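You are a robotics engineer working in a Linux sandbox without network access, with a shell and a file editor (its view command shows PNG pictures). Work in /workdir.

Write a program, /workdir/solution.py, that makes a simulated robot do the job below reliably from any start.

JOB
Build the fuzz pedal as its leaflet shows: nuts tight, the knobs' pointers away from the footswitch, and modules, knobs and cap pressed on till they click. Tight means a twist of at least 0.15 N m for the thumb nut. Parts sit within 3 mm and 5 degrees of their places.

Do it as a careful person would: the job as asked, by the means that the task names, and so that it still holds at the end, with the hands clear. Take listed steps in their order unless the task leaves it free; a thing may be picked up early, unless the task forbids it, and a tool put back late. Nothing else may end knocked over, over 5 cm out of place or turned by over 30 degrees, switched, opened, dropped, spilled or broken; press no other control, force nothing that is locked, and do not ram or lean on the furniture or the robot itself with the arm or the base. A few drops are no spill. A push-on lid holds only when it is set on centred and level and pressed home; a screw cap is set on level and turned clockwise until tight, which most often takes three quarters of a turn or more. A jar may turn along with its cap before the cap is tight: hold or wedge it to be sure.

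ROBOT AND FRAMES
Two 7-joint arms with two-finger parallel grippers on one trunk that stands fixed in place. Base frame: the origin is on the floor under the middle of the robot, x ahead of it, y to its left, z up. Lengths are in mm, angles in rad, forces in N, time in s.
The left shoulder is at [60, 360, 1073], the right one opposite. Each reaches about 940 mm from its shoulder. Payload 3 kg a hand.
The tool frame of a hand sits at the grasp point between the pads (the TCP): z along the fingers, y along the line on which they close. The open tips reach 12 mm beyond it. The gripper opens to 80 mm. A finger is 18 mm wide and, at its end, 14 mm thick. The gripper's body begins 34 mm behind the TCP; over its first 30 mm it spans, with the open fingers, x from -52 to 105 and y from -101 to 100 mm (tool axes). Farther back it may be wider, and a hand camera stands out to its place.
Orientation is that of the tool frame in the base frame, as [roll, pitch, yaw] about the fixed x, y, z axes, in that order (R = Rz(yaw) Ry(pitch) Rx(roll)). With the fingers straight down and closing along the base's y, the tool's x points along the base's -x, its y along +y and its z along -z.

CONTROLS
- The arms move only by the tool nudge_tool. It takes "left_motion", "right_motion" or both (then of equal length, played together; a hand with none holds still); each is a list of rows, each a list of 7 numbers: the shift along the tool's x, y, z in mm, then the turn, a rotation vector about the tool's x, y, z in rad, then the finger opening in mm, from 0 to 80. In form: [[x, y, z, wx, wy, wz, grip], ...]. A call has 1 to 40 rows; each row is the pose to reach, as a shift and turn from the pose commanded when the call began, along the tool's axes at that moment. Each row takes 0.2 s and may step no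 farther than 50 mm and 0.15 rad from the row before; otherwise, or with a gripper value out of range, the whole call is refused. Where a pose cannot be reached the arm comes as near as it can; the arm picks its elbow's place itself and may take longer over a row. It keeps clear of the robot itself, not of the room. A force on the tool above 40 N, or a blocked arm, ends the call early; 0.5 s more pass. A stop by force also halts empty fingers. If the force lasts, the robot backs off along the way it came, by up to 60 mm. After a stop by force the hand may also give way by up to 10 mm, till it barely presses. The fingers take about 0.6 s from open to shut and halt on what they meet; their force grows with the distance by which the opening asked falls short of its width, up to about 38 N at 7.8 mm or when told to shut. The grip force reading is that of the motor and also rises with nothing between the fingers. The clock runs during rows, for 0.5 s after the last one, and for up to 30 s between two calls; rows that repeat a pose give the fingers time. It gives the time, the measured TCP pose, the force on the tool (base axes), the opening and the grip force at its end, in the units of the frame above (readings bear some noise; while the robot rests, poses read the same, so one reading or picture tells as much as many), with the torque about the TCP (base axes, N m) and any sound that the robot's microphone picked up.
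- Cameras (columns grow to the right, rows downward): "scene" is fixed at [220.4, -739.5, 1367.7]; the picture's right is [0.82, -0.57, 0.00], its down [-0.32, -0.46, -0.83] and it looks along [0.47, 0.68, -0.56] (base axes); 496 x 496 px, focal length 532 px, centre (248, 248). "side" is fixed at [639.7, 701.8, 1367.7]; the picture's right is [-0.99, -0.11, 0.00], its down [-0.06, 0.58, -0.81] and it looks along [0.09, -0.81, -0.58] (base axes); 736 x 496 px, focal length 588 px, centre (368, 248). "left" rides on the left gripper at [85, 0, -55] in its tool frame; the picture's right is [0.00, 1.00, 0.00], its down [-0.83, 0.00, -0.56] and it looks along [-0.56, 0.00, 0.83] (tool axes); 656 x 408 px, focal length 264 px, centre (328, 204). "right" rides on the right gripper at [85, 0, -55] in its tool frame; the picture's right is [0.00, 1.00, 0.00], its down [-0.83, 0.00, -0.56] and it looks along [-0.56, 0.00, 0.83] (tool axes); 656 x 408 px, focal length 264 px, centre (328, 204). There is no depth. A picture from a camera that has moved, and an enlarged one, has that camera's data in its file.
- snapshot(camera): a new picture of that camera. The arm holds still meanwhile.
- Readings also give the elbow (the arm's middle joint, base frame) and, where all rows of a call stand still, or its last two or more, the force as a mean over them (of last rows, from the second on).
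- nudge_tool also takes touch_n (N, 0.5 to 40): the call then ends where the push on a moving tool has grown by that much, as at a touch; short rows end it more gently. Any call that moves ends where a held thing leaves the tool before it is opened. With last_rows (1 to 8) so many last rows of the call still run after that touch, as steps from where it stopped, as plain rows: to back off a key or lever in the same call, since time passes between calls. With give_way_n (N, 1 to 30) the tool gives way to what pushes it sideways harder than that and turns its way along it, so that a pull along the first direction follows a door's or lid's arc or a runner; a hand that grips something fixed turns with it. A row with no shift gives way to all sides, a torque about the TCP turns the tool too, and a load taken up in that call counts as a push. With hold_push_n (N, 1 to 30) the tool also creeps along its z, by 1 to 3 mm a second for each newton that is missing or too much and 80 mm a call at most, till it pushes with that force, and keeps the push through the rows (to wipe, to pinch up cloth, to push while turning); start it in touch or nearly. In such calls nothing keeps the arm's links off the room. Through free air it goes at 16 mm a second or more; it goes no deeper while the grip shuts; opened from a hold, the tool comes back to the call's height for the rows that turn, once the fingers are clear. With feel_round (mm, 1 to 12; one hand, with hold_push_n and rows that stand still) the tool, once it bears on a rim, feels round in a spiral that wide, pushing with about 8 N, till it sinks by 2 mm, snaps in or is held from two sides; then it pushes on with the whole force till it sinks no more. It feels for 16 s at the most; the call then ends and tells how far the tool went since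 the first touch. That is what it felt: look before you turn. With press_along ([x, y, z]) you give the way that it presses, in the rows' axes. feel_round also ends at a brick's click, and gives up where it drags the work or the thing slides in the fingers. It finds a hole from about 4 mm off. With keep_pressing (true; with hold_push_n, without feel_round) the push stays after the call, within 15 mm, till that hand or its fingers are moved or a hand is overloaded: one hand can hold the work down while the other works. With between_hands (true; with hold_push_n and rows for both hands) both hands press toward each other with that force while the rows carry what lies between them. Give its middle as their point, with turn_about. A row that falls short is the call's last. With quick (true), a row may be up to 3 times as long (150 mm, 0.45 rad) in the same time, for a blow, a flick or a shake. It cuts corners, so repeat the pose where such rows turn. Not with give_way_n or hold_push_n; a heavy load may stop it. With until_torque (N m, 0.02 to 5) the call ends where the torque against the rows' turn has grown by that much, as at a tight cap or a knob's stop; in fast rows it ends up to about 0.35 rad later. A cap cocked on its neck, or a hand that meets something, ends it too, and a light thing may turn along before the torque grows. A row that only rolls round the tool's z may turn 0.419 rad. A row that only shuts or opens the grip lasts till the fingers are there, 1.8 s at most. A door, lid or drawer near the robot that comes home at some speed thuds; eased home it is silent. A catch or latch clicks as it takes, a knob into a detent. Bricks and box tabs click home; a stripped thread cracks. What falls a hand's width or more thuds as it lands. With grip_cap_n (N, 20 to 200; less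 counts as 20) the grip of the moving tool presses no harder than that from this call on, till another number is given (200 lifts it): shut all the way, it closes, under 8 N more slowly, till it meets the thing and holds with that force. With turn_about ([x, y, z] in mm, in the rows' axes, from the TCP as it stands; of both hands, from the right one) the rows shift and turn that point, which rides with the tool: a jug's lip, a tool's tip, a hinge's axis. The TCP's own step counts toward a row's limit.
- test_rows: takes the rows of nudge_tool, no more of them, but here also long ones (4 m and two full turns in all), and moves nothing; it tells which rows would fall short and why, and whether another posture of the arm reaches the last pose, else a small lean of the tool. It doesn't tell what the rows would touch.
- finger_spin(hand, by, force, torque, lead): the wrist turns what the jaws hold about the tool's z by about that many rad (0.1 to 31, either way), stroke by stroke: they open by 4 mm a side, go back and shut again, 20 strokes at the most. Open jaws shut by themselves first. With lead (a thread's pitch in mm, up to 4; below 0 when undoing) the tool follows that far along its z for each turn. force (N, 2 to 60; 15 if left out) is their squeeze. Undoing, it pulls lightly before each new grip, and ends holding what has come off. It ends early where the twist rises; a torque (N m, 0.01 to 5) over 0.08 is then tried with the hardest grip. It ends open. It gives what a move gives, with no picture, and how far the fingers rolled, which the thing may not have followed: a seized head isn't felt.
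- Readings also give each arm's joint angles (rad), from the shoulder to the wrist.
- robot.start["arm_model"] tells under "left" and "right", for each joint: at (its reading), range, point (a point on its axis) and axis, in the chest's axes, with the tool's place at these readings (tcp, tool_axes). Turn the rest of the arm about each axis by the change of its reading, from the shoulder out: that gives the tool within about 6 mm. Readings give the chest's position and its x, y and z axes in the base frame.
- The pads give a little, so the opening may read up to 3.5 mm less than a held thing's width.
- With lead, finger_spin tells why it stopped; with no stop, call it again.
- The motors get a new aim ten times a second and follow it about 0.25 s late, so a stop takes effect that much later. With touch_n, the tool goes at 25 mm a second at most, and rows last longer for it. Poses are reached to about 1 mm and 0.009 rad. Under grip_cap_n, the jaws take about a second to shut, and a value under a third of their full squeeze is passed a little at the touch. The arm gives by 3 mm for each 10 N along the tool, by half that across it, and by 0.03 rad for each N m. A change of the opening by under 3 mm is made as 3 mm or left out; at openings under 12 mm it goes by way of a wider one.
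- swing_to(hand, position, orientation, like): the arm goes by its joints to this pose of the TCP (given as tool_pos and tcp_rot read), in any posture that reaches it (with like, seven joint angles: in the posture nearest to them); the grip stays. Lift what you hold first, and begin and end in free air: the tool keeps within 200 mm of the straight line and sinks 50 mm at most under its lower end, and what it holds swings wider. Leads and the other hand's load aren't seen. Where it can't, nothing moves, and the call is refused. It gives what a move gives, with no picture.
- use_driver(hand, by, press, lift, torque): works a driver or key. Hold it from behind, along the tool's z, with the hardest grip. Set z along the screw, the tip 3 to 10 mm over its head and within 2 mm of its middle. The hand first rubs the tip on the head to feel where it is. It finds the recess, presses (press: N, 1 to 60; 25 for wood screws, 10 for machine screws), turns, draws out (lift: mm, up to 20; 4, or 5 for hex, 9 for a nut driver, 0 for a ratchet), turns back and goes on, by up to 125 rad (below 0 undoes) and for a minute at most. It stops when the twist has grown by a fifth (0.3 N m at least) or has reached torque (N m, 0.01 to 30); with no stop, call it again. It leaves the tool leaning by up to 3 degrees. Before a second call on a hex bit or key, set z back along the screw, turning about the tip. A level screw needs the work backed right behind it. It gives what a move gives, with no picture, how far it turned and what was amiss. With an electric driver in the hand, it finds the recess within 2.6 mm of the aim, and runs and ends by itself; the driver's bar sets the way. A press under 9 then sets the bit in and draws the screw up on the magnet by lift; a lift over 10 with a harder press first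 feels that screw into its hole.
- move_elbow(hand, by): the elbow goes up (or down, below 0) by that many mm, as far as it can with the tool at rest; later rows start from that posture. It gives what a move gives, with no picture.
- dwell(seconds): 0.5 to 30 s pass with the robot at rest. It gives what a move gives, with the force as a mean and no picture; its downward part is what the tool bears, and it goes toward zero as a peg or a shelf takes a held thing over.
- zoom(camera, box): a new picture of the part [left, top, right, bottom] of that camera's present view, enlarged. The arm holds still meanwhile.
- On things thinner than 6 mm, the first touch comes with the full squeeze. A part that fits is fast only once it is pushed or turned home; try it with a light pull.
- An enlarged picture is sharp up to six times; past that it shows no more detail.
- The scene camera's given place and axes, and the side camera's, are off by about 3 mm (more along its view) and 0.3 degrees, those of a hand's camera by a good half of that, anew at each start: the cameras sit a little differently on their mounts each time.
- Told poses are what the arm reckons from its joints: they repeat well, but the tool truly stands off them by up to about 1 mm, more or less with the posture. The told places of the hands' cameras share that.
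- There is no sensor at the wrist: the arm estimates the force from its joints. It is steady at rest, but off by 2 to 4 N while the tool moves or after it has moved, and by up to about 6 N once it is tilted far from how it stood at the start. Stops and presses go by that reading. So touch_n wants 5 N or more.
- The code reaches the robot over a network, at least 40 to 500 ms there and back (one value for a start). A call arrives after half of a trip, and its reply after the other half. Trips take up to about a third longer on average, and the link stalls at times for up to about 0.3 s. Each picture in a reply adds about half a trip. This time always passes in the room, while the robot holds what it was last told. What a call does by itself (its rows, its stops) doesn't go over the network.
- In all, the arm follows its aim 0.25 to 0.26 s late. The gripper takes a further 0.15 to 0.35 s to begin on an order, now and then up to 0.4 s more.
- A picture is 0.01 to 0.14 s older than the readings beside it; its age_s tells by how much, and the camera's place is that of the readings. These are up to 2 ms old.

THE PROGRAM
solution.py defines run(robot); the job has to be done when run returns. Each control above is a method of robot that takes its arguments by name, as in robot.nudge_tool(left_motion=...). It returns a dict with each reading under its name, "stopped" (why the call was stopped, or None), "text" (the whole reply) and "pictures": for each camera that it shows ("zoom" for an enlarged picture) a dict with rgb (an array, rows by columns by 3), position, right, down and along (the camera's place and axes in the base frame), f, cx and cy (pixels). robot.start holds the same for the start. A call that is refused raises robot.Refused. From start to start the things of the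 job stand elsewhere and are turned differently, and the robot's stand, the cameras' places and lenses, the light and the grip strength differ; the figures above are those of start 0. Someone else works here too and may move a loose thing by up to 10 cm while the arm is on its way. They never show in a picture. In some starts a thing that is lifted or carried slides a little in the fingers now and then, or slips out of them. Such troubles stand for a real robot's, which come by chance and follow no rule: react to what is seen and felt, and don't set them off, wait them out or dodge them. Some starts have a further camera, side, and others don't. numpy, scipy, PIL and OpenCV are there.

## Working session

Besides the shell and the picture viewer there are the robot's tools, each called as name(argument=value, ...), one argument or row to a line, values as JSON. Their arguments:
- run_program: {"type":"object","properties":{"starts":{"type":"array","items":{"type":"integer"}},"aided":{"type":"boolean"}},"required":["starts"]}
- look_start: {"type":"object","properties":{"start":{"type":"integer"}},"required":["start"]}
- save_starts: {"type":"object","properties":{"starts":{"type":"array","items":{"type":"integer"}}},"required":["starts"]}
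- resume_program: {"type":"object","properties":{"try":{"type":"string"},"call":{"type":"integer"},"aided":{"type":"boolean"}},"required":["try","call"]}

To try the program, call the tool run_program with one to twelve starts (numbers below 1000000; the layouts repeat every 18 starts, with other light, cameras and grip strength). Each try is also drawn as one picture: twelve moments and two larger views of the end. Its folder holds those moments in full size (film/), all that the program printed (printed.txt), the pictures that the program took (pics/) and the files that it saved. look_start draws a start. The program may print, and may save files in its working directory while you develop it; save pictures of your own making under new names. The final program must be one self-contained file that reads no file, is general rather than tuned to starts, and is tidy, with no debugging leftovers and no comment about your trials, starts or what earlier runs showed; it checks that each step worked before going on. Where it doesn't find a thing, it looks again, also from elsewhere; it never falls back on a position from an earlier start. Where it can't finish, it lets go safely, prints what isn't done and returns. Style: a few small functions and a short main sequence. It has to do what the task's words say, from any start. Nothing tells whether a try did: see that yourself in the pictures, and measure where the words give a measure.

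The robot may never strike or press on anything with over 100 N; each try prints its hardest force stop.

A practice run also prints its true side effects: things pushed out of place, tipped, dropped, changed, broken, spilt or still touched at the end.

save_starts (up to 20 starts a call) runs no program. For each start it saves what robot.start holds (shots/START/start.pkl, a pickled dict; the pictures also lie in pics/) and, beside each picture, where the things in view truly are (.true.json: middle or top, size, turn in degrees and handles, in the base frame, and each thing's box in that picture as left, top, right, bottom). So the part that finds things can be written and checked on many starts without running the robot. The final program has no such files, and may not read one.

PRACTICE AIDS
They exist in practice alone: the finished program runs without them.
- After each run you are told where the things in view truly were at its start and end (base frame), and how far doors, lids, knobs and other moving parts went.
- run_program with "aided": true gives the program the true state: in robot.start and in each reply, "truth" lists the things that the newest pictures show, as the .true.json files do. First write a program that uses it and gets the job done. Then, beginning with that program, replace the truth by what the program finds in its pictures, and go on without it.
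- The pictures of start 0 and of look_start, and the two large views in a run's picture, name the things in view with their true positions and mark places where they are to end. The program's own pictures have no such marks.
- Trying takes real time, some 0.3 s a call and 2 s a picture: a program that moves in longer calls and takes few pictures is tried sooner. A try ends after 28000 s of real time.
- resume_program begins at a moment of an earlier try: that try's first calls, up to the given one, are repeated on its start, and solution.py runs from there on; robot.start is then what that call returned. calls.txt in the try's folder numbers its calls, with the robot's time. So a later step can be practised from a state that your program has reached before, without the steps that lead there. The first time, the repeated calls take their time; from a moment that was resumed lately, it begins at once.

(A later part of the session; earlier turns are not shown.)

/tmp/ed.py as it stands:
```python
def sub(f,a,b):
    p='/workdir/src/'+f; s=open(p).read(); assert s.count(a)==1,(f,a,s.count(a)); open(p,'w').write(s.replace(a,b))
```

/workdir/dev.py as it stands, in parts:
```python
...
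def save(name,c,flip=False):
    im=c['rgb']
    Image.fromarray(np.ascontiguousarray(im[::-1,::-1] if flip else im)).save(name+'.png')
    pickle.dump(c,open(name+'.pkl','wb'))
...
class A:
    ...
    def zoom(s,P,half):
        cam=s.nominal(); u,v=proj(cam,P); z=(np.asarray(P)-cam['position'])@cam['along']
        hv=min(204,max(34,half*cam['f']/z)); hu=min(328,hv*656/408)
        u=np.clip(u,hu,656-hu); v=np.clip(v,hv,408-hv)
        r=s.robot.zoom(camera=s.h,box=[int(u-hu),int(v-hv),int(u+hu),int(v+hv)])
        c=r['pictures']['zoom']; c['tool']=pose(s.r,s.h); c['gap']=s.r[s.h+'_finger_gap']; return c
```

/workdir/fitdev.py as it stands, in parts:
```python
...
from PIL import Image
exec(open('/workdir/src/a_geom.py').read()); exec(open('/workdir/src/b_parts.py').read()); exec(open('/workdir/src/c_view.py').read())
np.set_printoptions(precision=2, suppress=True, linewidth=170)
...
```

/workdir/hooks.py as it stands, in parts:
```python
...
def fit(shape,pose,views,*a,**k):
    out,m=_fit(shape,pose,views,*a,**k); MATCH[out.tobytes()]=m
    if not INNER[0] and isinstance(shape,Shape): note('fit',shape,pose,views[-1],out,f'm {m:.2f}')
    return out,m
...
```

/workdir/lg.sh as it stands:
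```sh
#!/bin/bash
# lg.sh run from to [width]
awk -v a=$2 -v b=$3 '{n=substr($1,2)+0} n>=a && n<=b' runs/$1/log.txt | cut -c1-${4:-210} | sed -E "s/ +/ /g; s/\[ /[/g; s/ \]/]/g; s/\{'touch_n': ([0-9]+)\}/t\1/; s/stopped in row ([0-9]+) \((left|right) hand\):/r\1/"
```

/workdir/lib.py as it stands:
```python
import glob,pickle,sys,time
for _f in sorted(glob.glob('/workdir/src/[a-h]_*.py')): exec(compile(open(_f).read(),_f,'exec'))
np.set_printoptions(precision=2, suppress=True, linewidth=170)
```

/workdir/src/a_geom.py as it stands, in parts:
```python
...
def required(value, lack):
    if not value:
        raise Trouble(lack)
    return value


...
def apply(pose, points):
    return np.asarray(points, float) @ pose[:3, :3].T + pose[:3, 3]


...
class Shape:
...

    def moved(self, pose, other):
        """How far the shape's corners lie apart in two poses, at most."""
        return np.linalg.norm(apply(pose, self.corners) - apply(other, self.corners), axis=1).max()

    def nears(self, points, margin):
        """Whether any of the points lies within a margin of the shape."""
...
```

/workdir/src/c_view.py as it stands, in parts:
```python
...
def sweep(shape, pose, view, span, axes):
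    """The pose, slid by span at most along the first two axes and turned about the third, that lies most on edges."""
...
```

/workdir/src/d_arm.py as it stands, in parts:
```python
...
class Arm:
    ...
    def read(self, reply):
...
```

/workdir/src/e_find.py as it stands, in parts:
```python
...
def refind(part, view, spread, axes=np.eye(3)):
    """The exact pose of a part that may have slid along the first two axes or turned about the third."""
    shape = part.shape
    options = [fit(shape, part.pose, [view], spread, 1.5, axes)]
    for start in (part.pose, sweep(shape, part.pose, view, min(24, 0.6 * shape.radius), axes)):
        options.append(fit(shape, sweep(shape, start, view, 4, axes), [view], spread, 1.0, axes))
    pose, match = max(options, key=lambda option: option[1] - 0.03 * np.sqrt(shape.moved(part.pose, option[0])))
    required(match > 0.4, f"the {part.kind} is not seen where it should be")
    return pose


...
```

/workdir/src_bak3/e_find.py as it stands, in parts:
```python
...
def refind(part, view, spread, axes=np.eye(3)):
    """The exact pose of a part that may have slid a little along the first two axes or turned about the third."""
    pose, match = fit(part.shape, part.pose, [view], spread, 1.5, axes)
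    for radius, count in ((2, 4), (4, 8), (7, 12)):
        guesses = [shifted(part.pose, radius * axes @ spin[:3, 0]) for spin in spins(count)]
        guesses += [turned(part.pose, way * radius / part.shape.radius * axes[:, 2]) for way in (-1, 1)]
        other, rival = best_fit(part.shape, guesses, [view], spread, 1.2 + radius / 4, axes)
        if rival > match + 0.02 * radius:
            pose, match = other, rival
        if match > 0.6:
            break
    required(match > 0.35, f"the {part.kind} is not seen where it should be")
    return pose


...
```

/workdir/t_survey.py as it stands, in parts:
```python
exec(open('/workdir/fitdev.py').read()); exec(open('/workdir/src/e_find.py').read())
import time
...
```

```bash
cd /workdir; cat > /tmp/e5.py <<'EOF'
exec(open('/tmp/ed.py').read())
s=open('/workdir/src/e_find.py').read()
a=s.index('    shape = part.shape\n    options = [fit'); b=s.index('    required(match > 0.4')
s=s[:a]+'''    pose, match = fit(part.shape, part.pose, [view], spread, 1.5, axes)
    far = sweep(part.shape, part.pose, view, min(24, 0.6 * part.shape.radius), axes)
    for start, margin in ((part.pose, 0.08), (far, 0.15)):
        if match + margin < 1:
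            other, rival = fit(part.shape, sweep(part.shape, start, view, 4, axes), [view], spread, 1.0, axes)
            pose, match = (other, rival) if rival > match + margin else (pose, match)
'''+s[b:]
open('/workdir/src/e_find.py','w').write(s)
sub('a_geom.py','''    def moved(self, pose, other):
        """How far the shape's corners lie apart in two poses, at most."""
        return np.linalg.norm(apply(pose, self.corners) - apply(other, self.corners), axis=1).max()

''','')
EOF
python /tmp/e5.py; cat > build.sh <<'EOF'
#!/bin/bash
# build.sh final -> self-contained solution.py ; build.sh dev -> logging version
cd /workdir
if [ "$1" = dev ]; then echo "exec(open('/workdir/lib.py').read()); exec(open('/workdir/hooks.py').read())" > solution.py
else cat src/[a-h]_*.py > solution.py; fi
python -m py_compile solution.py && wc -l solution.py
EOF
chmod +x build.sh; time python t_survey.py 0 8 9 15 2>&1 | tail -30; ./build.sh dev
```

```text
L0 mat [ 753. -116.  745.] case 2.24 [1.13] lid 2.10 boar 1.81 batt 2.16 BAD(e2 dy-0 lean4/0) [0.95] nut 2.07 1.94 [1.23] red 2.15 yell 2.34 [1.47] cap 1.82 [1.12] knob 2.24 1.71 1.60 [1.46] 16s
L8 mat [752.  83. 748.] case 2.15 [1.16] lid 2.17 boar 1.79 batt 2.20 nut 1.88 1.83 [1.49] red 2.33 yell 2.26 cap 1.70 [1.16] knob 1.96 1.93 1.65 BAD(e5 dy7 lean0/28) [1.20] 12s
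L9 mat [752. -65. 747.] case 2.20 [1.22] lid 2.17 boar 1.75 batt 2.12 [0.92] nut 2.01 1.98 [1.34] red 2.32 yell 2.21 cap 1.93 [1.16] knob 1.75 1.47 1.70 [1.36] 17s
L15 mat [753.  86. 747.] case 2.16 [1.17] lid 2.11 boar 1.87 batt 2.08 nut 2.01 2.00 [1.31] red 2.22 yell 2.25 cap 1.99 [1.14] knob 2.01 1.94 1.79 [1.14] 18s
1 solution.py
real	1m12.817s
user	1m1.379s
sys	0m2.037s
```

run_program(
  starts=[37,44,45,51,47,48,53,39,40,41,42,43],
  aided=true,
)

```text
start 37: the program ran to its end; ended at 929 s after 393 calls; force stops 0; side effects: none; picture: runs/039_start37/film.png
truly, at the start (base frame, mm): nine volt battery middle [652.0, 292.0, 757.0], turned -128.0 degrees; circuit board middle [812.0, 210.0, 778.0], turned 107.0 degrees; pedal lid middle [854.0, -290.0, 767.0], turned -91.0 degrees; red clipping module middle [606.0, 246.0, 754.0], turned -172.0 degrees; yellow clipping module middle [699.0, -183.0, 754.0], turned -77.0 degrees; thumb nut middle [605.0, -15.0, 754.0], turned -54.0 degrees; thumb nut middle [619.0, -246.0, 754.0], turned -98.0 degrees; pedal knob middle [796.0, -165.0, 756.0], turned 73.0 degrees; pedal knob middle [618.0, -207.0, 756.0], turned -15.0 degrees; pedal knob middle [777.0, -423.0, 756.0], turned 122.0 degrees; footswitch cap middle [723.0, -317.0, 754.0], turned -147.0 degrees; pedal board middle [753.0, -64.0, 748.0], turned -90.0 degrees; pedal case middle [808.0, -64.0, 776.0], turned -90.0 degrees
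truly, at the end (base frame, mm): nine volt battery middle [777.0, -27.0, 763.0], turned -90.0 degrees; circuit board middle [809.0, -65.0, 782.0], turned -90.0 degrees; pedal lid middle [807.0, -65.0, 798.0], turned -90.0 degrees; red clipping module middle [823.0, -44.0, 771.0], turned -90.0 degrees; yellow clipping module middle [823.0, -86.0, 771.0], turned -90.0 degrees; thumb nut middle [809.0, -125.0, 797.0], turned -71.0 degrees; thumb nut middle [809.0, -4.0, 797.0], turned -100.0 degrees; pedal knob middle [847.0, -107.0, 801.0], turned -91.0 degrees; pedal knob middle [847.0, -23.0, 801.0], turned -90.0 degrees; pedal knob middle [847.0, -65.0, 801.0], turned -90.0 degrees; footswitch cap middle [770.0, -65.0, 801.0], turned -121.0 degrees
real 1452s

start 44: the program ran to its end; ended at 1100 s after 521 calls; force stops 1, the hardest at 40 N; side effects: none; picture: runs/039_start44/film.png
truly, at the start (base frame, mm): nine volt battery middle [652.0, 439.0, 757.0], turned -86.0 degrees; circuit board middle [763.0, 397.0, 770.0], turned -39.0 degrees; pedal lid middle [803.0, -165.0, 767.0], turned -59.0 degrees; red clipping module middle [630.0, 33.0, 754.0], turned -73.0 degrees; yellow clipping module middle [696.0, 33.0, 754.0], turned -115.0 degrees; thumb nut middle [847.0, 231.0, 754.0], turned -39.0 degrees; thumb nut middle [609.0, 176.0, 754.0], turned -1.0 degrees; pedal knob middle [610.0, -149.0, 756.0], turned 158.0 degrees; pedal knob middle [641.0, -83.0, 756.0], turned 70.0 degrees; pedal knob middle [695.0, -296.0, 751.0], turned 38.0 degrees; footswitch cap middle [689.0, -30.0, 754.0], turned -22.0 degrees; pedal board middle [753.0, 86.0, 748.0], turned -90.0 degrees; pedal case middle [808.0, 86.0, 776.0],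 turned -90.0 degrees
truly, at the end (base frame, mm): nine volt battery middle [777.0, 123.0, 763.0], turned -90.0 degrees; circuit board middle [807.0, 86.0, 782.0], turned -90.0 degrees; pedal lid middle [807.0, 86.0, 798.0], turned -90.0 degrees; red clipping module middle [822.0, 107.0, 771.0], turned -90.0 degrees; yellow clipping module middle [822.0, 65.0, 771.0], turned -90.0 degrees; thumb nut middle [808.0, 25.0, 797.0], turned -92.0 degrees; thumb nut middle [809.0, 146.0, 797.0], turned -52.0 degrees; pedal knob middle [846.0, 128.0, 801.0], turned -90.0 degrees; pedal knob middle [846.0, 86.0, 801.0], turned -90.0 degrees; pedal knob middle [846.0, 44.0, 801.0], turned -89.0 degrees; footswitch cap middle [769.0, 86.0, 801.0], turned 102.0 degrees
20 TROUBLE the red is not where it was attempt>draw_pedal_near>shift_pedal>move_aside>take>approach>look
391 TROUBLE the knob is not where it was attempt>mount>put_in>fetch>take>required
411 TROUBLE the knob is not where it was attempt>mount>put_in>fetch>take>required
431 TROUBLE the knob is not where it was attempt>mount>put_in>fetch>take>required
real 1552s

start 45: the program ran to its end; ended at 1168 s after 577 calls; force stops 2, the hardest at 40 N; side effects: none; picture: runs/039_start45/film.png
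truly, at the start (base frame, mm): nine volt battery middle [661.0, 270.0, 757.0], turned 98.0 degrees; circuit board middle [780.0, 296.0, 770.0], turned 13.0 degrees; pedal lid middle [823.0, -309.0, 767.0], turned -90.0 degrees; red clipping module middle [854.0, 97.0, 754.0], turned 66.0 degrees; yellow clipping module middle [635.0, -108.0, 754.0], turned -20.0 degrees; thumb nut middle [600.0, 272.0, 754.0], turned -46.0 degrees; thumb nut middle [759.0, -207.0, 754.0], turned -98.0 degrees; pedal knob middle [687.0, -193.0, 756.0], turned -53.0 degrees; pedal knob middle [620.0, -218.0, 756.0], turned -27.0 degrees; pedal knob middle [697.0, -453.0, 749.0], turned 180.0 degrees; footswitch cap middle [842.0, 42.0, 754.0], turned 5.0 degrees; pedal board middle [753.0, -64.0, 748.0], turned -90.0 degrees; pedal case middle [808.0, -64.0, 776.0], turned -90.0 degrees
truly, at the end (base frame, mm): nine volt battery middle [777.0, -27.0, 763.0], turned -90.0 degrees; circuit board middle [809.0, -66.0, 782.0], turned -90.0 degrees; pedal lid middle [808.0, -64.0, 798.0], turned -90.0 degrees; red clipping module middle [824.0, -45.0, 771.0], turned 90.0 degrees; yellow clipping module middle [824.0, -87.0, 771.0], turned -90.0 degrees; thumb nut middle [809.0, -125.0, 797.0], turned -74.0 degrees; thumb nut middle [809.0, -4.0, 797.0], turned -110.0 degrees; pedal knob middle [848.0, -24.0, 801.0], turned -92.0 degrees; pedal knob middle [848.0, -66.0, 801.0], turned -90.0 degrees; pedal knob middle [848.0, -108.0, 801.0], turned -91.0 degrees; footswitch cap middle [771.0, -66.0, 801.0], turned -10.0 degrees
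116 TROUBLE the left hand did not get where it was to go attempt>mount>put_in>insert>travel>rise>go>required
real 1739s

start 51: the program crashed; ended at 1936 s after 900 calls; force stops 0; side effects: none; picture: runs/039_start51/film.png
truly, at the start (base frame, mm): nine volt battery middle [760.0, 367.0, 757.0], turned -94.0 degrees; circuit board middle [879.0, 382.0, 777.0], turned -102.0 degrees; pedal lid middle [793.0, -99.0, 765.0], turned 177.0 degrees; red clipping module middle [770.0, 302.0, 754.0], turned 140.0 degrees; yellow clipping module middle [859.0, 249.0, 754.0], turned -8.0 degrees; thumb nut middle [660.0, 72.0, 754.0], turned 136.0 degrees; thumb nut middle [697.0, -4.0, 754.0], turned -18.0 degrees; pedal knob middle [606.0, 110.0, 756.0], turned -138.0 degrees; pedal knob middle [659.0, -67.0, 756.0], turned 54.0 degrees; pedal knob middle [768.0, -247.0, 756.0], turned -94.0 degrees; footswitch cap middle [617.0, -129.0, 754.0], turned -177.0 degrees; pedal board middle [753.0, 86.0, 748.0], turned -90.0 degrees
truly, at the end (base frame, mm): nine volt battery middle [657.0, 62.0, 763.0], turned -88.0 degrees; circuit board middle [689.0, 26.0, 782.0], turned -88.0 degrees; pedal lid middle [688.0, 26.0, 798.0], turned -88.0 degrees; red clipping module middle [703.0, 47.0, 771.0], turned 92.0 degrees; yellow clipping module middle [704.0, 5.0, 771.0], turned 92.0 degrees; thumb nut middle [692.0, -34.0, 797.0], turned 114.0 degrees; thumb nut middle [688.0, 86.0, 797.0], turned 45.0 degrees; pedal knob middle [726.0, 69.0, 801.0], turned -87.0 degrees; pedal knob middle [664.0, -79.0, 756.0], turned 61.0 degrees; pedal knob middle [727.0, 27.0, 801.0], turned -90.0 degrees; footswitch cap middle [617.0, -129.0, 754.0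], turned -177.0 degrees; pedal case middle [688.0, 26.0, 776.0], turned -88.0 degrees; pedal board middle [754.0, 86.0, 748.0], turned -90.0 degrees
562 TROUBLE the knob cannot be taken as it has to be held attempt>mount>put_in>fetch
668 TROUBLE the knob cannot be taken as it has to be held attempt>mount>put_in>fetch
773 TROUBLE the knob cannot be taken as it has to be held attempt>mount>put_in>fetch
878 TROUBLE the knob cannot be taken as it has to be held attempt>mount>put_in>fetch
call limit

start 47: the program ran to its end; ended at 823 s after 410 calls; force stops 0; side effects: none; picture: runs/039_start47/film.png
truly, at the start (base frame, mm): nine volt battery middle [818.0, 388.0, 757.0], turned 32.0 degrees; circuit board middle [825.0, 281.0, 778.0], turned -90.0 degrees; pedal lid middle [755.0, -180.0, 766.0], turned 7.0 degrees; red clipping module middle [637.0, 33.0, 754.0], turned -66.0 degrees; yellow clipping module middle [745.0, 267.0, 754.0], turned -160.0 degrees; thumb nut middle [614.0, 127.0, 754.0], turned -69.0 degrees; thumb nut middle [617.0, 327.0, 754.0], turned -45.0 degrees; pedal knob middle [650.0, -152.0, 756.0], turned 94.0 degrees; pedal knob middle [609.0, -24.0, 756.0], turned -147.0 degrees; pedal knob middle [693.0, -306.0, 756.0], turned -37.0 degrees; footswitch cap middle [659.0, -81.0, 754.0], turned 95.0 degrees
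truly, at the end (base frame, mm): nine volt battery middle [778.0, 74.0, 763.0], turned -90.0 degrees; circuit board middle [809.0, 36.0, 782.0], turned -89.0 degrees; pedal lid middle [808.0, 36.0, 798.0], turned -90.0 degrees; red clipping module middle [824.0, 57.0, 771.0], turned 91.0 degrees; yellow clipping module middle [824.0, 15.0, 771.0], turned -90.0 degrees; thumb nut middle [809.0, 97.0, 797.0], turned -99.0 degrees; thumb nut middle [810.0, -24.0, 797.0], turned -105.0 degrees; pedal knob middle [848.0, -6.0, 801.0], turned -89.0 degrees; pedal knob middle [848.0, 78.0, 801.0], turned -89.0 degrees; pedal knob middle [848.0, 36.0, 801.0], turned -92.0 degrees; footswitch cap middle [771.0, 35.0, 801.0], turned 89.0 degrees
real 1281s

start 48: the program ran to its end; ended at 1173 s after 592 calls; force stops 2, the hardest at 40 N; side effects: none; picture: runs/039_start48/film.png
truly, at the start (base frame, mm): nine volt battery middle [627.0, 233.0, 757.0], turned 57.0 degrees; circuit board middle [839.0, 177.0, 778.0], turned 53.0 degrees; pedal lid middle [823.0, -309.0, 767.0], turned -90.0 degrees; red clipping module middle [641.0, 67.0, 754.0], turned -20.0 degrees; yellow clipping module middle [615.0, 184.0, 754.0], turned 107.0 degrees; thumb nut middle [861.0, 57.0, 754.0], turned -41.0 degrees; thumb nut middle [815.0, -200.0, 754.0], turned 1.0 degrees; pedal knob middle [608.0, -29.0, 756.0], turned -137.0 degrees; pedal knob middle [663.0, -100.0, 756.0], turned -57.0 degrees; pedal knob middle [712.0, -410.0, 756.0], turned 23.0 degrees; footswitch cap middle [718.0, -147.0, 754.0], turned -123.0 degrees; pedal board middle [753.0, -64.0, 748.0], turned -90.0 degrees
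truly, at the end (base frame, mm): nine volt battery middle [778.0, -27.0, 763.0], turned -90.0 degrees; circuit board middle [810.0, -65.0, 782.0], turned -90.0 degrees; pedal lid middle [807.0, -65.0, 798.0], turned -90.0 degrees; red clipping module middle [824.0, -44.0, 771.0], turned -90.0 degrees; yellow clipping module middle [824.0, -86.0, 771.0], turned 90.0 degrees; thumb nut middle [810.0, -125.0, 797.0], turned 162.0 degrees; thumb nut middle [810.0, -4.0, 797.0], turned -20.0 degrees; pedal knob middle [848.0, -107.0, 801.0], turned -91.0 degrees; pedal knob middle [848.0, -23.0, 801.0], turned -91.0 degrees; pedal knob middle [848.0, -65.0, 801.0], turned -90.0 degrees; footswitch cap middle [771.0, -64.0, 801.0], turned -113.0 degrees
93 TROUBLE the board is not where it was attempt>mount>put_in>fetch>take>approach>look
124 TROUBLE the board is not where it was attempt>mount>put_in>fetch>take>approach>look
321 TROUBLE the right hand did not get where it was to go attempt>mount>put_in>insert>travel>rise>go>required
real 1748s

start 53: the program ran to its end; ended at 1050 s after 517 calls; force stops 0; side effects: none; picture: runs/039_start53/film.png
truly, at the start (base frame, mm): nine volt battery middle [720.0, 295.0, 757.0], turned -89.0 degrees; circuit board middle [864.0, 326.0, 777.0], turned 104.0 degrees; pedal lid middle [837.0, -147.0, 765.0], turned 2.0 degrees; red clipping module middle [613.0, 263.0, 754.0], turned 47.0 degrees; yellow clipping module middle [607.0, -93.0, 754.0], turned -15.0 degrees; thumb nut middle [621.0, 338.0, 754.0], turned 79.0 degrees; thumb nut middle [660.0, -195.0, 754.0], turned 76.0 degrees; pedal knob middle [618.0, -307.0, 756.0], turned 143.0 degrees; pedal knob middle [608.0, -135.0,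 756.0], turned 44.0 degrees; pedal knob middle [739.0, -324.0, 756.0], turned 135.0 degrees; footswitch cap middle [617.0, 15.0, 754.0], turned 98.0 degrees; pedal board middle [753.0, 36.0, 748.0], turned -90.0 degrees; pedal case middle [808.0, 36.0, 776.0], turned -90.0 degrees
truly, at the end (base frame, mm): nine volt battery middle [777.0, 72.0, 763.0], turned -90.0 degrees; circuit board middle [808.0, 35.0, 782.0], turned -90.0 degrees; pedal lid middle [807.0, 35.0, 798.0], turned -90.0 degrees; red clipping module middle [822.0, 56.0, 771.0], turned 90.0 degrees; yellow clipping module middle [822.0, 14.0, 771.0], turned -90.0 degrees; thumb nut middle [808.0, -26.0, 797.0], turned 36.0 degrees; thumb nut middle [808.0, 95.0, 797.0], turned 73.0 degrees; pedal knob middle [846.0, 35.0, 801.0], turned -90.0 degrees; pedal knob middle [846.0, 77.0, 801.0], turned -91.0 degrees; pedal knob middle [846.0, -7.0, 801.0], turned -92.0 degrees; footswitch cap middle [769.0, 35.0, 801.0], turned 131.0 degrees
87 TROUBLE the board is not where it was attempt>mount>put_in>fetch>take>approach>look
real 1623s

start 39: the program ran to its end; ended at 1102 s after 534 calls; force stops 0; side effects: none; picture: runs/039_start39/film.png
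truly, at the start (base frame, mm): nine volt battery middle [698.0, 376.0, 757.0], turned -147.0 degrees; circuit board middle [854.0, 343.0, 775.0], turned -135.0 degrees; pedal lid middle [817.0, -184.0, 767.0], turned 37.0 degrees; red clipping module middle [630.0, 139.0, 754.0], turned 81.0 degrees; yellow clipping module middle [727.0, 262.0, 754.0], turned 64.0 degrees; thumb nut middle [711.0, -30.0, 754.0], turned 177.0 degrees; thumb nut middle [612.0, -92.0, 754.0], turned 177.0 degrees; pedal knob middle [619.0, -160.0, 756.0], turned 163.0 degrees; pedal knob middle [643.0, -196.0, 756.0], turned 103.0 degrees; pedal knob middle [642.0, -288.0, 756.0], turned 94.0 degrees; footswitch cap middle [611.0, -7.0, 754.0], turned -132.0 degrees; pedal board middle [753.0, 36.0, 748.0], turned -90.0 degrees
truly, at the end (base frame, mm): nine volt battery middle [777.0, 73.0, 763.0], turned -90.0 degrees; circuit board middle [808.0, 35.0, 782.0], turned -90.0 degrees; pedal lid middle [807.0, 36.0, 798.0], turned -90.0 degrees; red clipping module middle [822.0, 56.0, 771.0], turned 90.0 degrees; yellow clipping module middle [822.0, 14.0, 771.0], turned 90.0 degrees; thumb nut middle [809.0, -25.0, 797.0], turned -165.0 degrees; thumb nut middle [809.0, 96.0, 797.0], turned 145.0 degrees; pedal knob middle [846.0, 77.0, 801.0], turned -89.0 degrees; pedal knob middle [846.0, 35.0, 801.0], turned -90.0 degrees; pedal knob middle [846.0, -7.0, 801.0], turned -90.0 degrees; footswitch cap middle [769.0, 35.0, 801.0], turned -147.0 degrees
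real 1551s

start 40: the program ran to its end; ended at 1019 s after 496 calls; force stops 1, the hardest at 40 N; side effects: none; picture: runs/039_start40/film.png
truly, at the start (base frame, mm): nine volt battery middle [663.0, 370.0, 757.0], turned -69.0 degrees; circuit board middle [889.0, 325.0, 777.0], turned 168.0 degrees; pedal lid middle [820.0, -181.0, 767.0], turned -176.0 degrees; red clipping module middle [643.0, -52.0, 754.0], turned 169.0 degrees; yellow clipping module middle [658.0, -134.0, 754.0], turned -37.0 degrees; thumb nut middle [735.0, 270.0, 754.0], turned 115.0 degrees; thumb nut middle [816.0, 180.0, 754.0], turned -120.0 degrees; pedal knob middle [782.0, -69.0, 756.0], turned 160.0 degrees; pedal knob middle [724.0, -74.0, 756.0], turned 162.0 degrees; pedal knob middle [739.0, -283.0, 756.0], turned 15.0 degrees; footswitch cap middle [615.0, 62.0, 754.0], turned 93.0 degrees; pedal board middle [753.0, 36.0, 748.0], turned -90.0 degrees; pedal case middle [808.0, 36.0, 776.0], turned -90.0 degrees
truly, at the end (base frame, mm): nine volt battery middle [776.0, 71.0, 763.0], turned -90.0 degrees; circuit board middle [808.0, 34.0, 782.0], turned -90.0 degrees; pedal lid middle [807.0, 35.0, 798.0], turned -90.0 degrees; red clipping module middle [822.0, 55.0, 771.0], turned 90.0 degrees; yellow clipping module middle [822.0, 13.0, 771.0], turned -90.0 degrees; thumb nut middle [809.0, 94.0, 797.0], turned 87.0 degrees; thumb nut middle [809.0, -27.0, 797.0], turned -165.0 degrees; pedal knob middle [846.0, 34.0, 801.0], turned -89.0 degrees; pedal knob middle [846.0, -8.0, 801.0], turned -90.0 degrees; pedal knob middle [846.0, 76.0, 801.0], turned -90.0 degrees; footswitch cap middle [769.0, 34.0, 801.0], turned -25.0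 degrees
real 1509s

start 41: the program ran to its end; ended at 283 s after 142 calls; force stops 0; side effects: none; picture: runs/039_start41/film.png
truly, at the start (base frame, mm): nine volt battery middle [707.0, 377.0, 753.0], turned -5.0 degrees; circuit board middle [785.0, 242.0, 778.0], turned -134.0 degrees; pedal lid middle [823.0, -259.0, 767.0], turned -90.0 degrees; red clipping module middle [603.0, 215.0, 754.0], turned 91.0 degrees; yellow clipping module middle [664.0, -39.0, 754.0], turned -38.0 degrees; thumb nut middle [619.0, -76.0, 754.0], turned -50.0 degrees; thumb nut middle [634.0, 5.0, 754.0], turned -178.0 degrees; pedal knob middle [734.0, -249.0, 756.0], turned 3.0 degrees; pedal knob middle [740.0, -189.0, 756.0], turned 7.0 degrees; pedal knob middle [663.0, -382.0, 756.0], turned 83.0 degrees; footswitch cap middle [765.0, -123.0, 754.0], turned -44.0 degrees; pedal board middle [753.0, -14.0, 748.0], turned -90.0 degrees; pedal case middle [808.0, -14.0, 776.0], turned -90.0 degrees
truly, at the end (base frame, mm): nine volt battery middle [658.0, 51.0, 775.0], turned -85.0 degrees; circuit board middle [785.0, 242.0, 778.0], turned -134.0 degrees; pedal lid middle [823.0, -259.0, 767.0], turned -90.0 degrees; red clipping module middle [603.0, 215.0, 754.0], turned 91.0 degrees; yellow clipping module middle [604.0, -122.0, 757.0], turned -150.0 degrees; thumb nut middle [619.0, -76.0, 754.0], turned -50.0 degrees; thumb nut middle [663.0, -104.0, 754.0], turned -178.0 degrees; pedal knob middle [734.0, -249.0, 756.0], turned 3.0 degrees; pedal knob middle [740.0, -189.0, 756.0], turned 7.0 degrees; pedal knob middle [663.0, -382.0, 756.0], turned 83.0 degrees; footswitch cap middle [765.0, -123.0, 754.0], turned -44.0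 degrees
75 TROUBLE the left hand did not get where it was to go attempt>mount>put_in>insert>travel>go>required
92 TROUBLE no way to take the battery attempt>mount>put_in>fetch>set_free>required
104 TROUBLE no way to take the battery attempt>mount>put_in>fetch>set_free>required
116 TROUBLE no way to take the battery attempt>mount>put_in>fetch>set_free>required
128 TROUBLE no way to take the battery attempt>mount>put_in>fetch>set_free>required
140 TROUBLE no way to take the battery run>attempt
Stopped: no way to take the battery. Not done: battery, board, red, yellow, lid, nut, nut, knob, knob, knob, cap
real 560s

start 42: the program ran to its end; ended at 970 s after 462 calls; force stops 0; side effects: none; picture: runs/039_start42/film.png
truly, at the start (base frame, mm): nine volt battery middle [759.0, 325.0, 757.0], turned 164.0 degrees; circuit board middle [628.0, 313.0, 770.0], turned 165.0 degrees; pedal lid middle [823.0, -259.0, 767.0], turned -90.0 degrees; red clipping module middle [665.0, -45.0, 754.0], turned -179.0 degrees; yellow clipping module middle [606.0, 158.0, 754.0], turned -155.0 degrees; thumb nut middle [834.0, 137.0, 754.0], turned -150.0 degrees; thumb nut middle [644.0, -197.0, 754.0], turned 175.0 degrees; pedal knob middle [625.0, -263.0, 756.0], turned -113.0 degrees; pedal knob middle [616.0, -47.0, 756.0], turned -179.0 degrees; pedal knob middle [732.0, -277.0, 756.0], turned -64.0 degrees; footswitch cap middle [784.0, -153.0, 754.0], turned -23.0 degrees; pedal board middle [753.0, -14.0, 748.0], turned -90.0 degrees; pedal case middle [808.0, -14.0, 776.0], turned -90.0 degrees
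truly, at the end (base frame, mm): nine volt battery middle [777.0, 23.0, 763.0], turned -90.0 degrees; circuit board middle [808.0, -15.0, 782.0], turned -90.0 degrees; pedal lid middle [807.0, -14.0, 798.0], turned -90.0 degrees; red clipping module middle [823.0, 6.0, 771.0], turned 90.0 degrees; yellow clipping module middle [823.0, -36.0, 771.0], turned -90.0 degrees; thumb nut middle [809.0, -75.0, 797.0], turned -180.0 degrees; thumb nut middle [809.0, 46.0, 797.0], turned 176.0 degrees; pedal knob middle [847.0, -15.0, 801.0], turned -89.0 degrees; pedal knob middle [847.0, 27.0, 801.0], turned -89.0 degrees; pedal knob middle [847.0, -57.0, 801.0], turned -91.0 degrees; footswitch cap middle [770.0, -15.0, 801.0], turned 3.0 degrees
393 TROUBLE the cap is not where it was attempt>mount>put_in>fetch>take>required
real 1416s

start 43: the program ran to its end; ended at 1350 s after 680 calls; force stops 1, the hardest at 40 N; side effects: none; picture: runs/039_start43/film.png
truly, at the start (base frame, mm): nine volt battery middle [749.0, 367.0, 757.0], turned -31.0 degrees; circuit board middle [898.0, 339.0, 776.0], turned 3.0 degrees; pedal lid middle [640.0, 94.0, 759.0], turned -173.0 degrees; red clipping module middle [873.0, 230.0, 754.0], turned 71.0 degrees; yellow clipping module middle [678.0, -2.0, 754.0], turned 53.0 degrees; thumb nut middle [617.0, -111.0, 754.0], turned 166.0 degrees; thumb nut middle [600.0, 380.0, 754.0], turned -8.0 degrees; pedal knob middle [869.0, -29.0, 756.0], turned 91.0 degrees; pedal knob middle [718.0, -3.0, 756.0], turned 127.0 degrees; pedal knob middle [752.0, -245.0, 756.0], turned 179.0 degrees; footswitch cap middle [632.0, -34.0, 754.0], turned -31.0 degrees; pedal board middle [753.0, 86.0, 748.0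], turned -90.0 degrees; pedal case middle [808.0, 86.0, 776.0], turned -90.0 degrees
truly, at the end (base frame, mm): circuit board middle [809.0, 85.0, 782.0], turned -90.0 degrees; pedal lid middle [808.0, 86.0, 798.0], turned -90.0 degrees; red clipping module middle [823.0, 106.0, 771.0], turned 90.0 degrees; yellow clipping module middle [823.0, 64.0, 771.0], turned -90.0 degrees; thumb nut middle [809.0, 25.0, 797.0], turned 139.0 degrees; thumb nut middle [809.0, 146.0, 797.0], turned -72.0 degrees; pedal knob middle [848.0, 43.0, 801.0], turned -90.0 degrees; pedal knob middle [847.0, 127.0, 801.0], turned -88.0 degrees; pedal knob middle [847.0, 85.0, 801.0], turned -91.0 degrees; footswitch cap middle [770.0, 85.0, 801.0], turned -38.0 degrees
569 TROUBLE the cap does not go into its place attempt>mount>put_in>insert
618 TROUBLE the cap is not seen where it should be attempt>mount>put_in>insert>see_held>refind>required
real 2176s
```

```bash
cd /workdir; ./lg.sh 039_start41 58 96 260; echo; ./lg.sh 039_start51 455 520 | grep -v "^\[[0-9]* [0-9]*s\] [lr] "
```

```text
[58 110s] r 2 [747.93 -14.2 786.59] e [-0.1 -0.1 0.] [8. -3. -2.] F [-1. -2.4 0.8] g 0.0 3.1 q 
[58 110s] TOOK right w 3.2 cost 0.02 tilt 0.00 final
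[59 115s] r 22 [631.53 11.9 786.19] e [-0.07 -0.1 -0.2] [2. -0. -3.] F [2.7 -1.6 -0.5] g 0.0 3.1 t25 q 
[60 117s] r 2 [631.43 12. 786.19] e [-0.1 0.1 0.] [-1. 0. 0.] F [-0.2 0.4 -0.7] g 11.1 11.3 q 
[61 119s] r 9 [631.73 11.6 841.09] e [0.3 -0.4 -0.1] [1. -0. -0.] F [0.8 0.5 -1.] g 11.1 11.3 q [0.4 0.7 0.2 -0.1 0.8 -0.9]
[62 119s] refind case m 0.75/2 [689.12 11.3 747.48] yaw -0.3 lean 0.0 d [-0.88 -0.7 -0.08] [-0. 0. -0.3] | T [-1.9 -0.7 -0.6] yaw 0 tilt 0
[62 119s] CHECKPOINT mountbattery real 210s
[62 119s] TAKE battery [706.59 375.84 750.57]
[63 124s] r 4 [631.58 11.95 899.84] e [0. 0.3 -0.16] [0. -0. 0.] F [0.5 1.2 -0.4] g 11.1 11.3 q 
[64 127s] r 13 [538.88 -429.85 999.94] e [-1.12 0.15 -0.06] [-1. 3. 4.] F [0.2 -0.3 0.7] g 11.1 11.3 q [-0. -0.1 -0.1 -0. 0.9 -1.3]
[65 129s] l 8 [706.8 377.71 829.18] e [0.03 -0.67 -0.62] [-3. -1. 2.] F [-1. -0.1 0.8] g 32.4 32.0 q 
[66 129s] locate battery r 1.78 m 0.80 [708. 375.38 744.18] yaw 85.0 lean 10.5 d [1.3 -0.18 2.25] [-0. 0. -0.] | T [0.9 -2.3 -0.2] yaw 85 tilt 11
[67 131s] l 3 [708.55 378.4 812.05] e [0.63 -0.19 0.08] [-0. -1. 4.] F [-0.4 -0.5 0.1] g 32.4 32.0 q 
[68 133s] l 6 [708.45 378.3 787.25] e [0.53 -0.29 0.28] [-0. -1. 4.] F [0.1 -0.1 1.8] g 32.4 32.0 t10 q 
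[69 133s] fit battery m 0.76 [708.13 375.13 744.] yaw 84.8 lean 10.8 d [0.12 -0.19 -0.18] [-0.3 -0. -0.2] | T [1. -2.5 -0.4] yaw 85 tilt 11
[70 135s] l 5 [708.33 378.13 779.1] e [0.28 -0.35 0.33] [-0. 3. 0.] F [-0.3 -0.5 0.6] g 32.4 32.0 t8 q 
[71 137s] l 7 [708.03 378.23 767.] e [-0.02 -0.25 0.23] [-0. 3. 0.] F [0.4 0.4 0.7] g 32.4 32.0 t8 q 
[72 138s] l 2 [708.03 378.23 767.2] e [0. 0. 0.2] [0. 0. -0.] F [0.3 0.2 1.2] g 0.0 25.4 q 
[72 138s] TOOK left w 26.4 cost 0.25 tilt 0.19 final
[73 138s] refind battery m 0.90/2 [708.22 375.31 744.15] yaw 84.9 lean 10.9 d [-0.03 0.31 0.02] [-0.1 -0.1 0.] | T [1.1 -2.3 -0.2] yaw 85 tilt 11
[74 141s] l 7 [708.24 377.91 834.34] e [0.1 -0.2 -0.48] [0. 0. 0.] F [-0.5 0.1 -1.] g 0.0 25.4 q 
[75 144s] l 15 [656.44 48.91 835.34] e [-1.5 -0.48 0.52] [-2. -1. -0.] F [0.3 0.9 0.5] g 0.0 0.0 r15 the held thing left the tool q [0.3 0.7 0.2 -0.2 0.8 -2.6]
[75 144s] TROUBLE the left hand did not get where it was to go attempt>mount>put_in>insert>travel>go>required
[76 145s] l 2 [656.44 49.21 835.24] e [0. 0.3 -0.1] [0. -0. 2.] F [0.2 0.7 0.5] g 0.0 0.0 q 
[77 147s] l 2 [656.44 49.21 835.24] e [0. 0. 0.] [0. -0. -0.] F [0.3 0.7 0.5] g 8.0 8.2 q 
[78 149s] l 6 [656.44 49.11 860.74] e [0. -0.1 0.5] [0. -0. -0.] F [-0.6 -1. 1.2] g 8.0 8.2 q 
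[79 150s] l 4 [656.84 49.61 899.84] e [0.4 0.5 -0.16] [0. -0. -0.] F [-1.2 -0.4 0.7] g 8.0 8.2 q 
[80 152s] l 5 [656.44 49.51 959.94] e [-0.4 -0.1 -0.06] [-2. -1. -2.] F [-0.6 1. -0.4] g 80.0 80.0 q 
[81 154s] l 7 [639.84 240.31 1060.04] e [-0.16 0.31 0.04] [-0. 1. 3.] F [0.4 -1. -0.6] g 80.0 80.0 q 
[87 159s] r 21 [641.18 -240.15 1059.34] e [1.18 -0.15 -0.66] [-6. -1. -5.] F [0.3 -0.2 -1.3] g 80.0 80.0 q [0.2 -0. 0. -0.4 0.3 -2.6]
[92 159s] SURVEY mat [751.9 -14.48 747.71] yaw -0.1 lean 0.0
[92 159s] case [692.42 10.05 775.47] yaw 0.1 lean 0.0 True
[92 159s] lid [820.33 -259.06 769.21] yaw -0.0 lean 0.3 
[92 159s] board [787.13 241.8 772.31] yaw -43.5 lean 0.4 
[92 159s] battery [657.8 57.87 763.33] yaw -28.7 lean 13.4 
[92 159s] nut [617.69 -76.34 753.91] yaw 16.5 lean 0.2 
[92 159s] nut [665.16 -106.08 754.42] yaw 0.2 lean 0.2 
[92 159s] red [603.59 213.94 754.88] yaw 1.4 lean 89.8 
[92 159s] yellow [603.05 -122.45 758.3] yaw 119.2 lean 0.8 
[92 159s] cap [763.26 -123.86 754.05] yaw 1.8 lean 0.2 
[92 159s] knob [661.47 -382.28 754.51] yaw 176.1 lean 0.3 
[92 159s] knob [738.41 -189.7 756.45] yaw 94.6 lean 0.2 
[92 159s] knob [732.94 -249.85 755.82] yaw 94.2 lean 0.2 
[92 159s] TROUBLE no way to take the battery attempt>mount>put_in>fetch>set_free>required
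[93 181s] l 3 [640.12 239.69 1059.94] e [0.12 -0.31 -0.06] [2. 2. 4.] F [0.4 -1. -0.7] g 80.0 80.0 q 

[455 1084s] refind knob m 0.91/2 [765.4 -248.25 747.22] yaw -4.2 lean 0.6 d [-0.27 -0.13 -0.05] [-0. 0.4 -0.] | T [-2.5 -1.2 -0.5] yaw -4 tilt 0
[458 1091s] refind knob m 0.96/1 [728.89 27.29 818.74] yaw 2.1 lean 0.4 d [0.08 0.01 -0.05] [-0.1 0.2 -0.1] | T [-2.1 -0.7 -1.] yaw 2 tilt 1
[459 1091s] refind shut case m 0.73/2 [687.5 25.15 786.5] yaw 2.4 lean 0.1 d [-1.68 -0.92 -0.04] [0. 0. 0.2] | T [-1.5 -0.9 -20.2] yaw 2 tilt 0
[462 1096s] refind knob m 0.95/1 [727.45 26.71 812.11] yaw 2.1 lean 0.3 d [0.04 0.01 -0.04] [0. -0.1 -0.] | T [-2.5 -1.3 -0.6] yaw 2 tilt 1
[463 1096s] refind shut case m 0.92/1 [687.05 25.15 786.47] yaw 2.4 lean 0.1 d [-0.45 -0.01 -0.04] [-0. 0. 0.1] | T [-2. -0.9 -20.3] yaw 2 tilt 0
[466 1109s] FEEL [-3. -1.1 -9.8] F [-0.1 0.7 2.1] the right tool went since the first touch: [-3.1, -1.6, 0.2] | r2 it sank and bears again, or is held from two sides
[466 1109s] INSERTED knob [-2.43 -1.07 1.3] yaw -0.1 lean 0.9
[471 1120s] refind shut case m 0.66/2 [686.74 24.79 786.48] yaw 2.2 lean 0.1 d [-0.31 -0.36 0.02] [0. -0. -0.2] | T [-1.3 -1.2 -20.3] yaw 2 tilt 0
[472 1120s] refind knob m 0.96/1 [725.09 25.63 791.63] yaw 0.6 lean 0.6 d [-1.58 -0.66 0.19] [-0.4 0.3 -1.7] | T [-1.9 -1.3 -1.1] yaw 0 tilt 0
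[472 1120s] CHECKPOINT mountknob real 1649s
[472 1120s] TAKE knob [659.31 -68.51 755.72]
[474 1127s] locate knob r 2.05 m 0.90 [657.64 -69.18 747.81] yaw 142.6 lean 0.1 d [-1.67 -0.66 0.38] [0. 0. -0.] | T [-1.4 -2.2 0.1] yaw 144 tilt 0
[477 1132s] fit knob m 0.87 [657.81 -68.28 746.33] yaw 141.7 lean 0.2 d [0.19 0.93 -1.48] [-0.1 0.1 -0.9] | T [-1.2 -1.2 -1.4] yaw 144 tilt 0
[480 1139s] TOOK right w 18.8 cost 0.38 tilt 0.14 aside [661.75 -80.46 747.72] yaw 150.0 lean 0.0
[487 1154s] TAKE knob [661.75 -80.46 756.02]
[489 1157s] locate knob r 2.02 m 0.85 [661.26 -81.44 747.99] yaw 151.5 lean 0.1 d [-0.49 -0.98 0.27] [0. -0. -0.] | T [-1.7 -2.4 0.3] yaw 153 tilt 0
[492 1162s] fit knob m 0.83 [661.47 -80.85 746.8] yaw 150.9 lean 0.3 d [0.24 0.62 -1.19] [-0.2 0.2 -0.6] | T [-1.5 -1.8 -0.9] yaw 153 tilt 0
[495 1169s] TOOK right w 18.8 cost 0.00 tilt 0.01 aside [661.75 -80.46 747.72] yaw 150.0 lean 0.0
[502 1182s] TAKE knob [661.75 -80.46 756.02]
[504 1184s] locate knob r 2.03 m 0.85 [662.21 -81.06 747.84] yaw 150.4 lean 0.1 d [0.46 -0.6 0.12] [0. 0. 0.] | T [-1.8 -2.1 0.1] yaw 151 tilt 0
[507 1190s] fit knob m 0.83 [662.3 -80.4 746.58] yaw 149.8 lean 0.3 d [0.1 0.7 -1.26] [-0.3 0.1 -0.6] | T [-1.7 -1.4 -1.1] yaw 151 tilt 0
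[510 1196s] TOOK right w 18.8 cost 0.00 tilt 0.01 aside [661.75 -80.46 747.72] yaw 150.0 lean 0.0
[517 1210s] TAKE knob [661.75 -80.46 756.02]
[519 1212s] locate knob r 2.04 m 0.85 [661.49 -81.06 747.94] yaw 150.6 lean 0.1 d [-0.26 -0.6 0.22] [0. 0. -0.] | T [-1.5 -2.1 0.2] yaw 152 tilt 0
```

```bash
cd /workdir; ls runs/039_start41/pics | grep png | tail -32 | tr '\n' ' '; ls runs/039_start41/film; python - <<'EOF'
from PIL import Image
import glob
fs=sorted(glob.glob('/workdir/runs/039_start41/pics/*zoom.png'))[-8:]
W=Image.new('RGB',(656*2,408*4))
for i,f in enumerate(fs): W.paste(Image.open(f),((i%2)*656,(i//2)*408))
W.save('/tmp/m.png')
EOF
```

```text
124_zoom.png 125_zoom.png 128_left.png 129_zoom.png 130_zoom.png 131_zoom.png 132_zoom.png 134_right.png 135_zoom.png 136_zoom.png 137_zoom.png 138_zoom.png 141_left.png 142_zoom.png 143_zoom.png 144_zoom.png 145_zoom.png 147_right.png 148_zoom.png 149_zoom.png 150_zoom.png 151_zoom.png 154_left.png 155_zoom.png 156_zoom.png 157_zoom.png 158_zoom.png 160_right.png 161_zoom.png 162_zoom.png 163_zoom.png 164_zoom.png 00_0s.png
01_14s.png
02_51s.png
03_62s.png
04_73s.png
05_96s.png
06_109s.png
07_131s.png
08_147s.png
09_181s.png
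10_251s.png
11_283s.png
```

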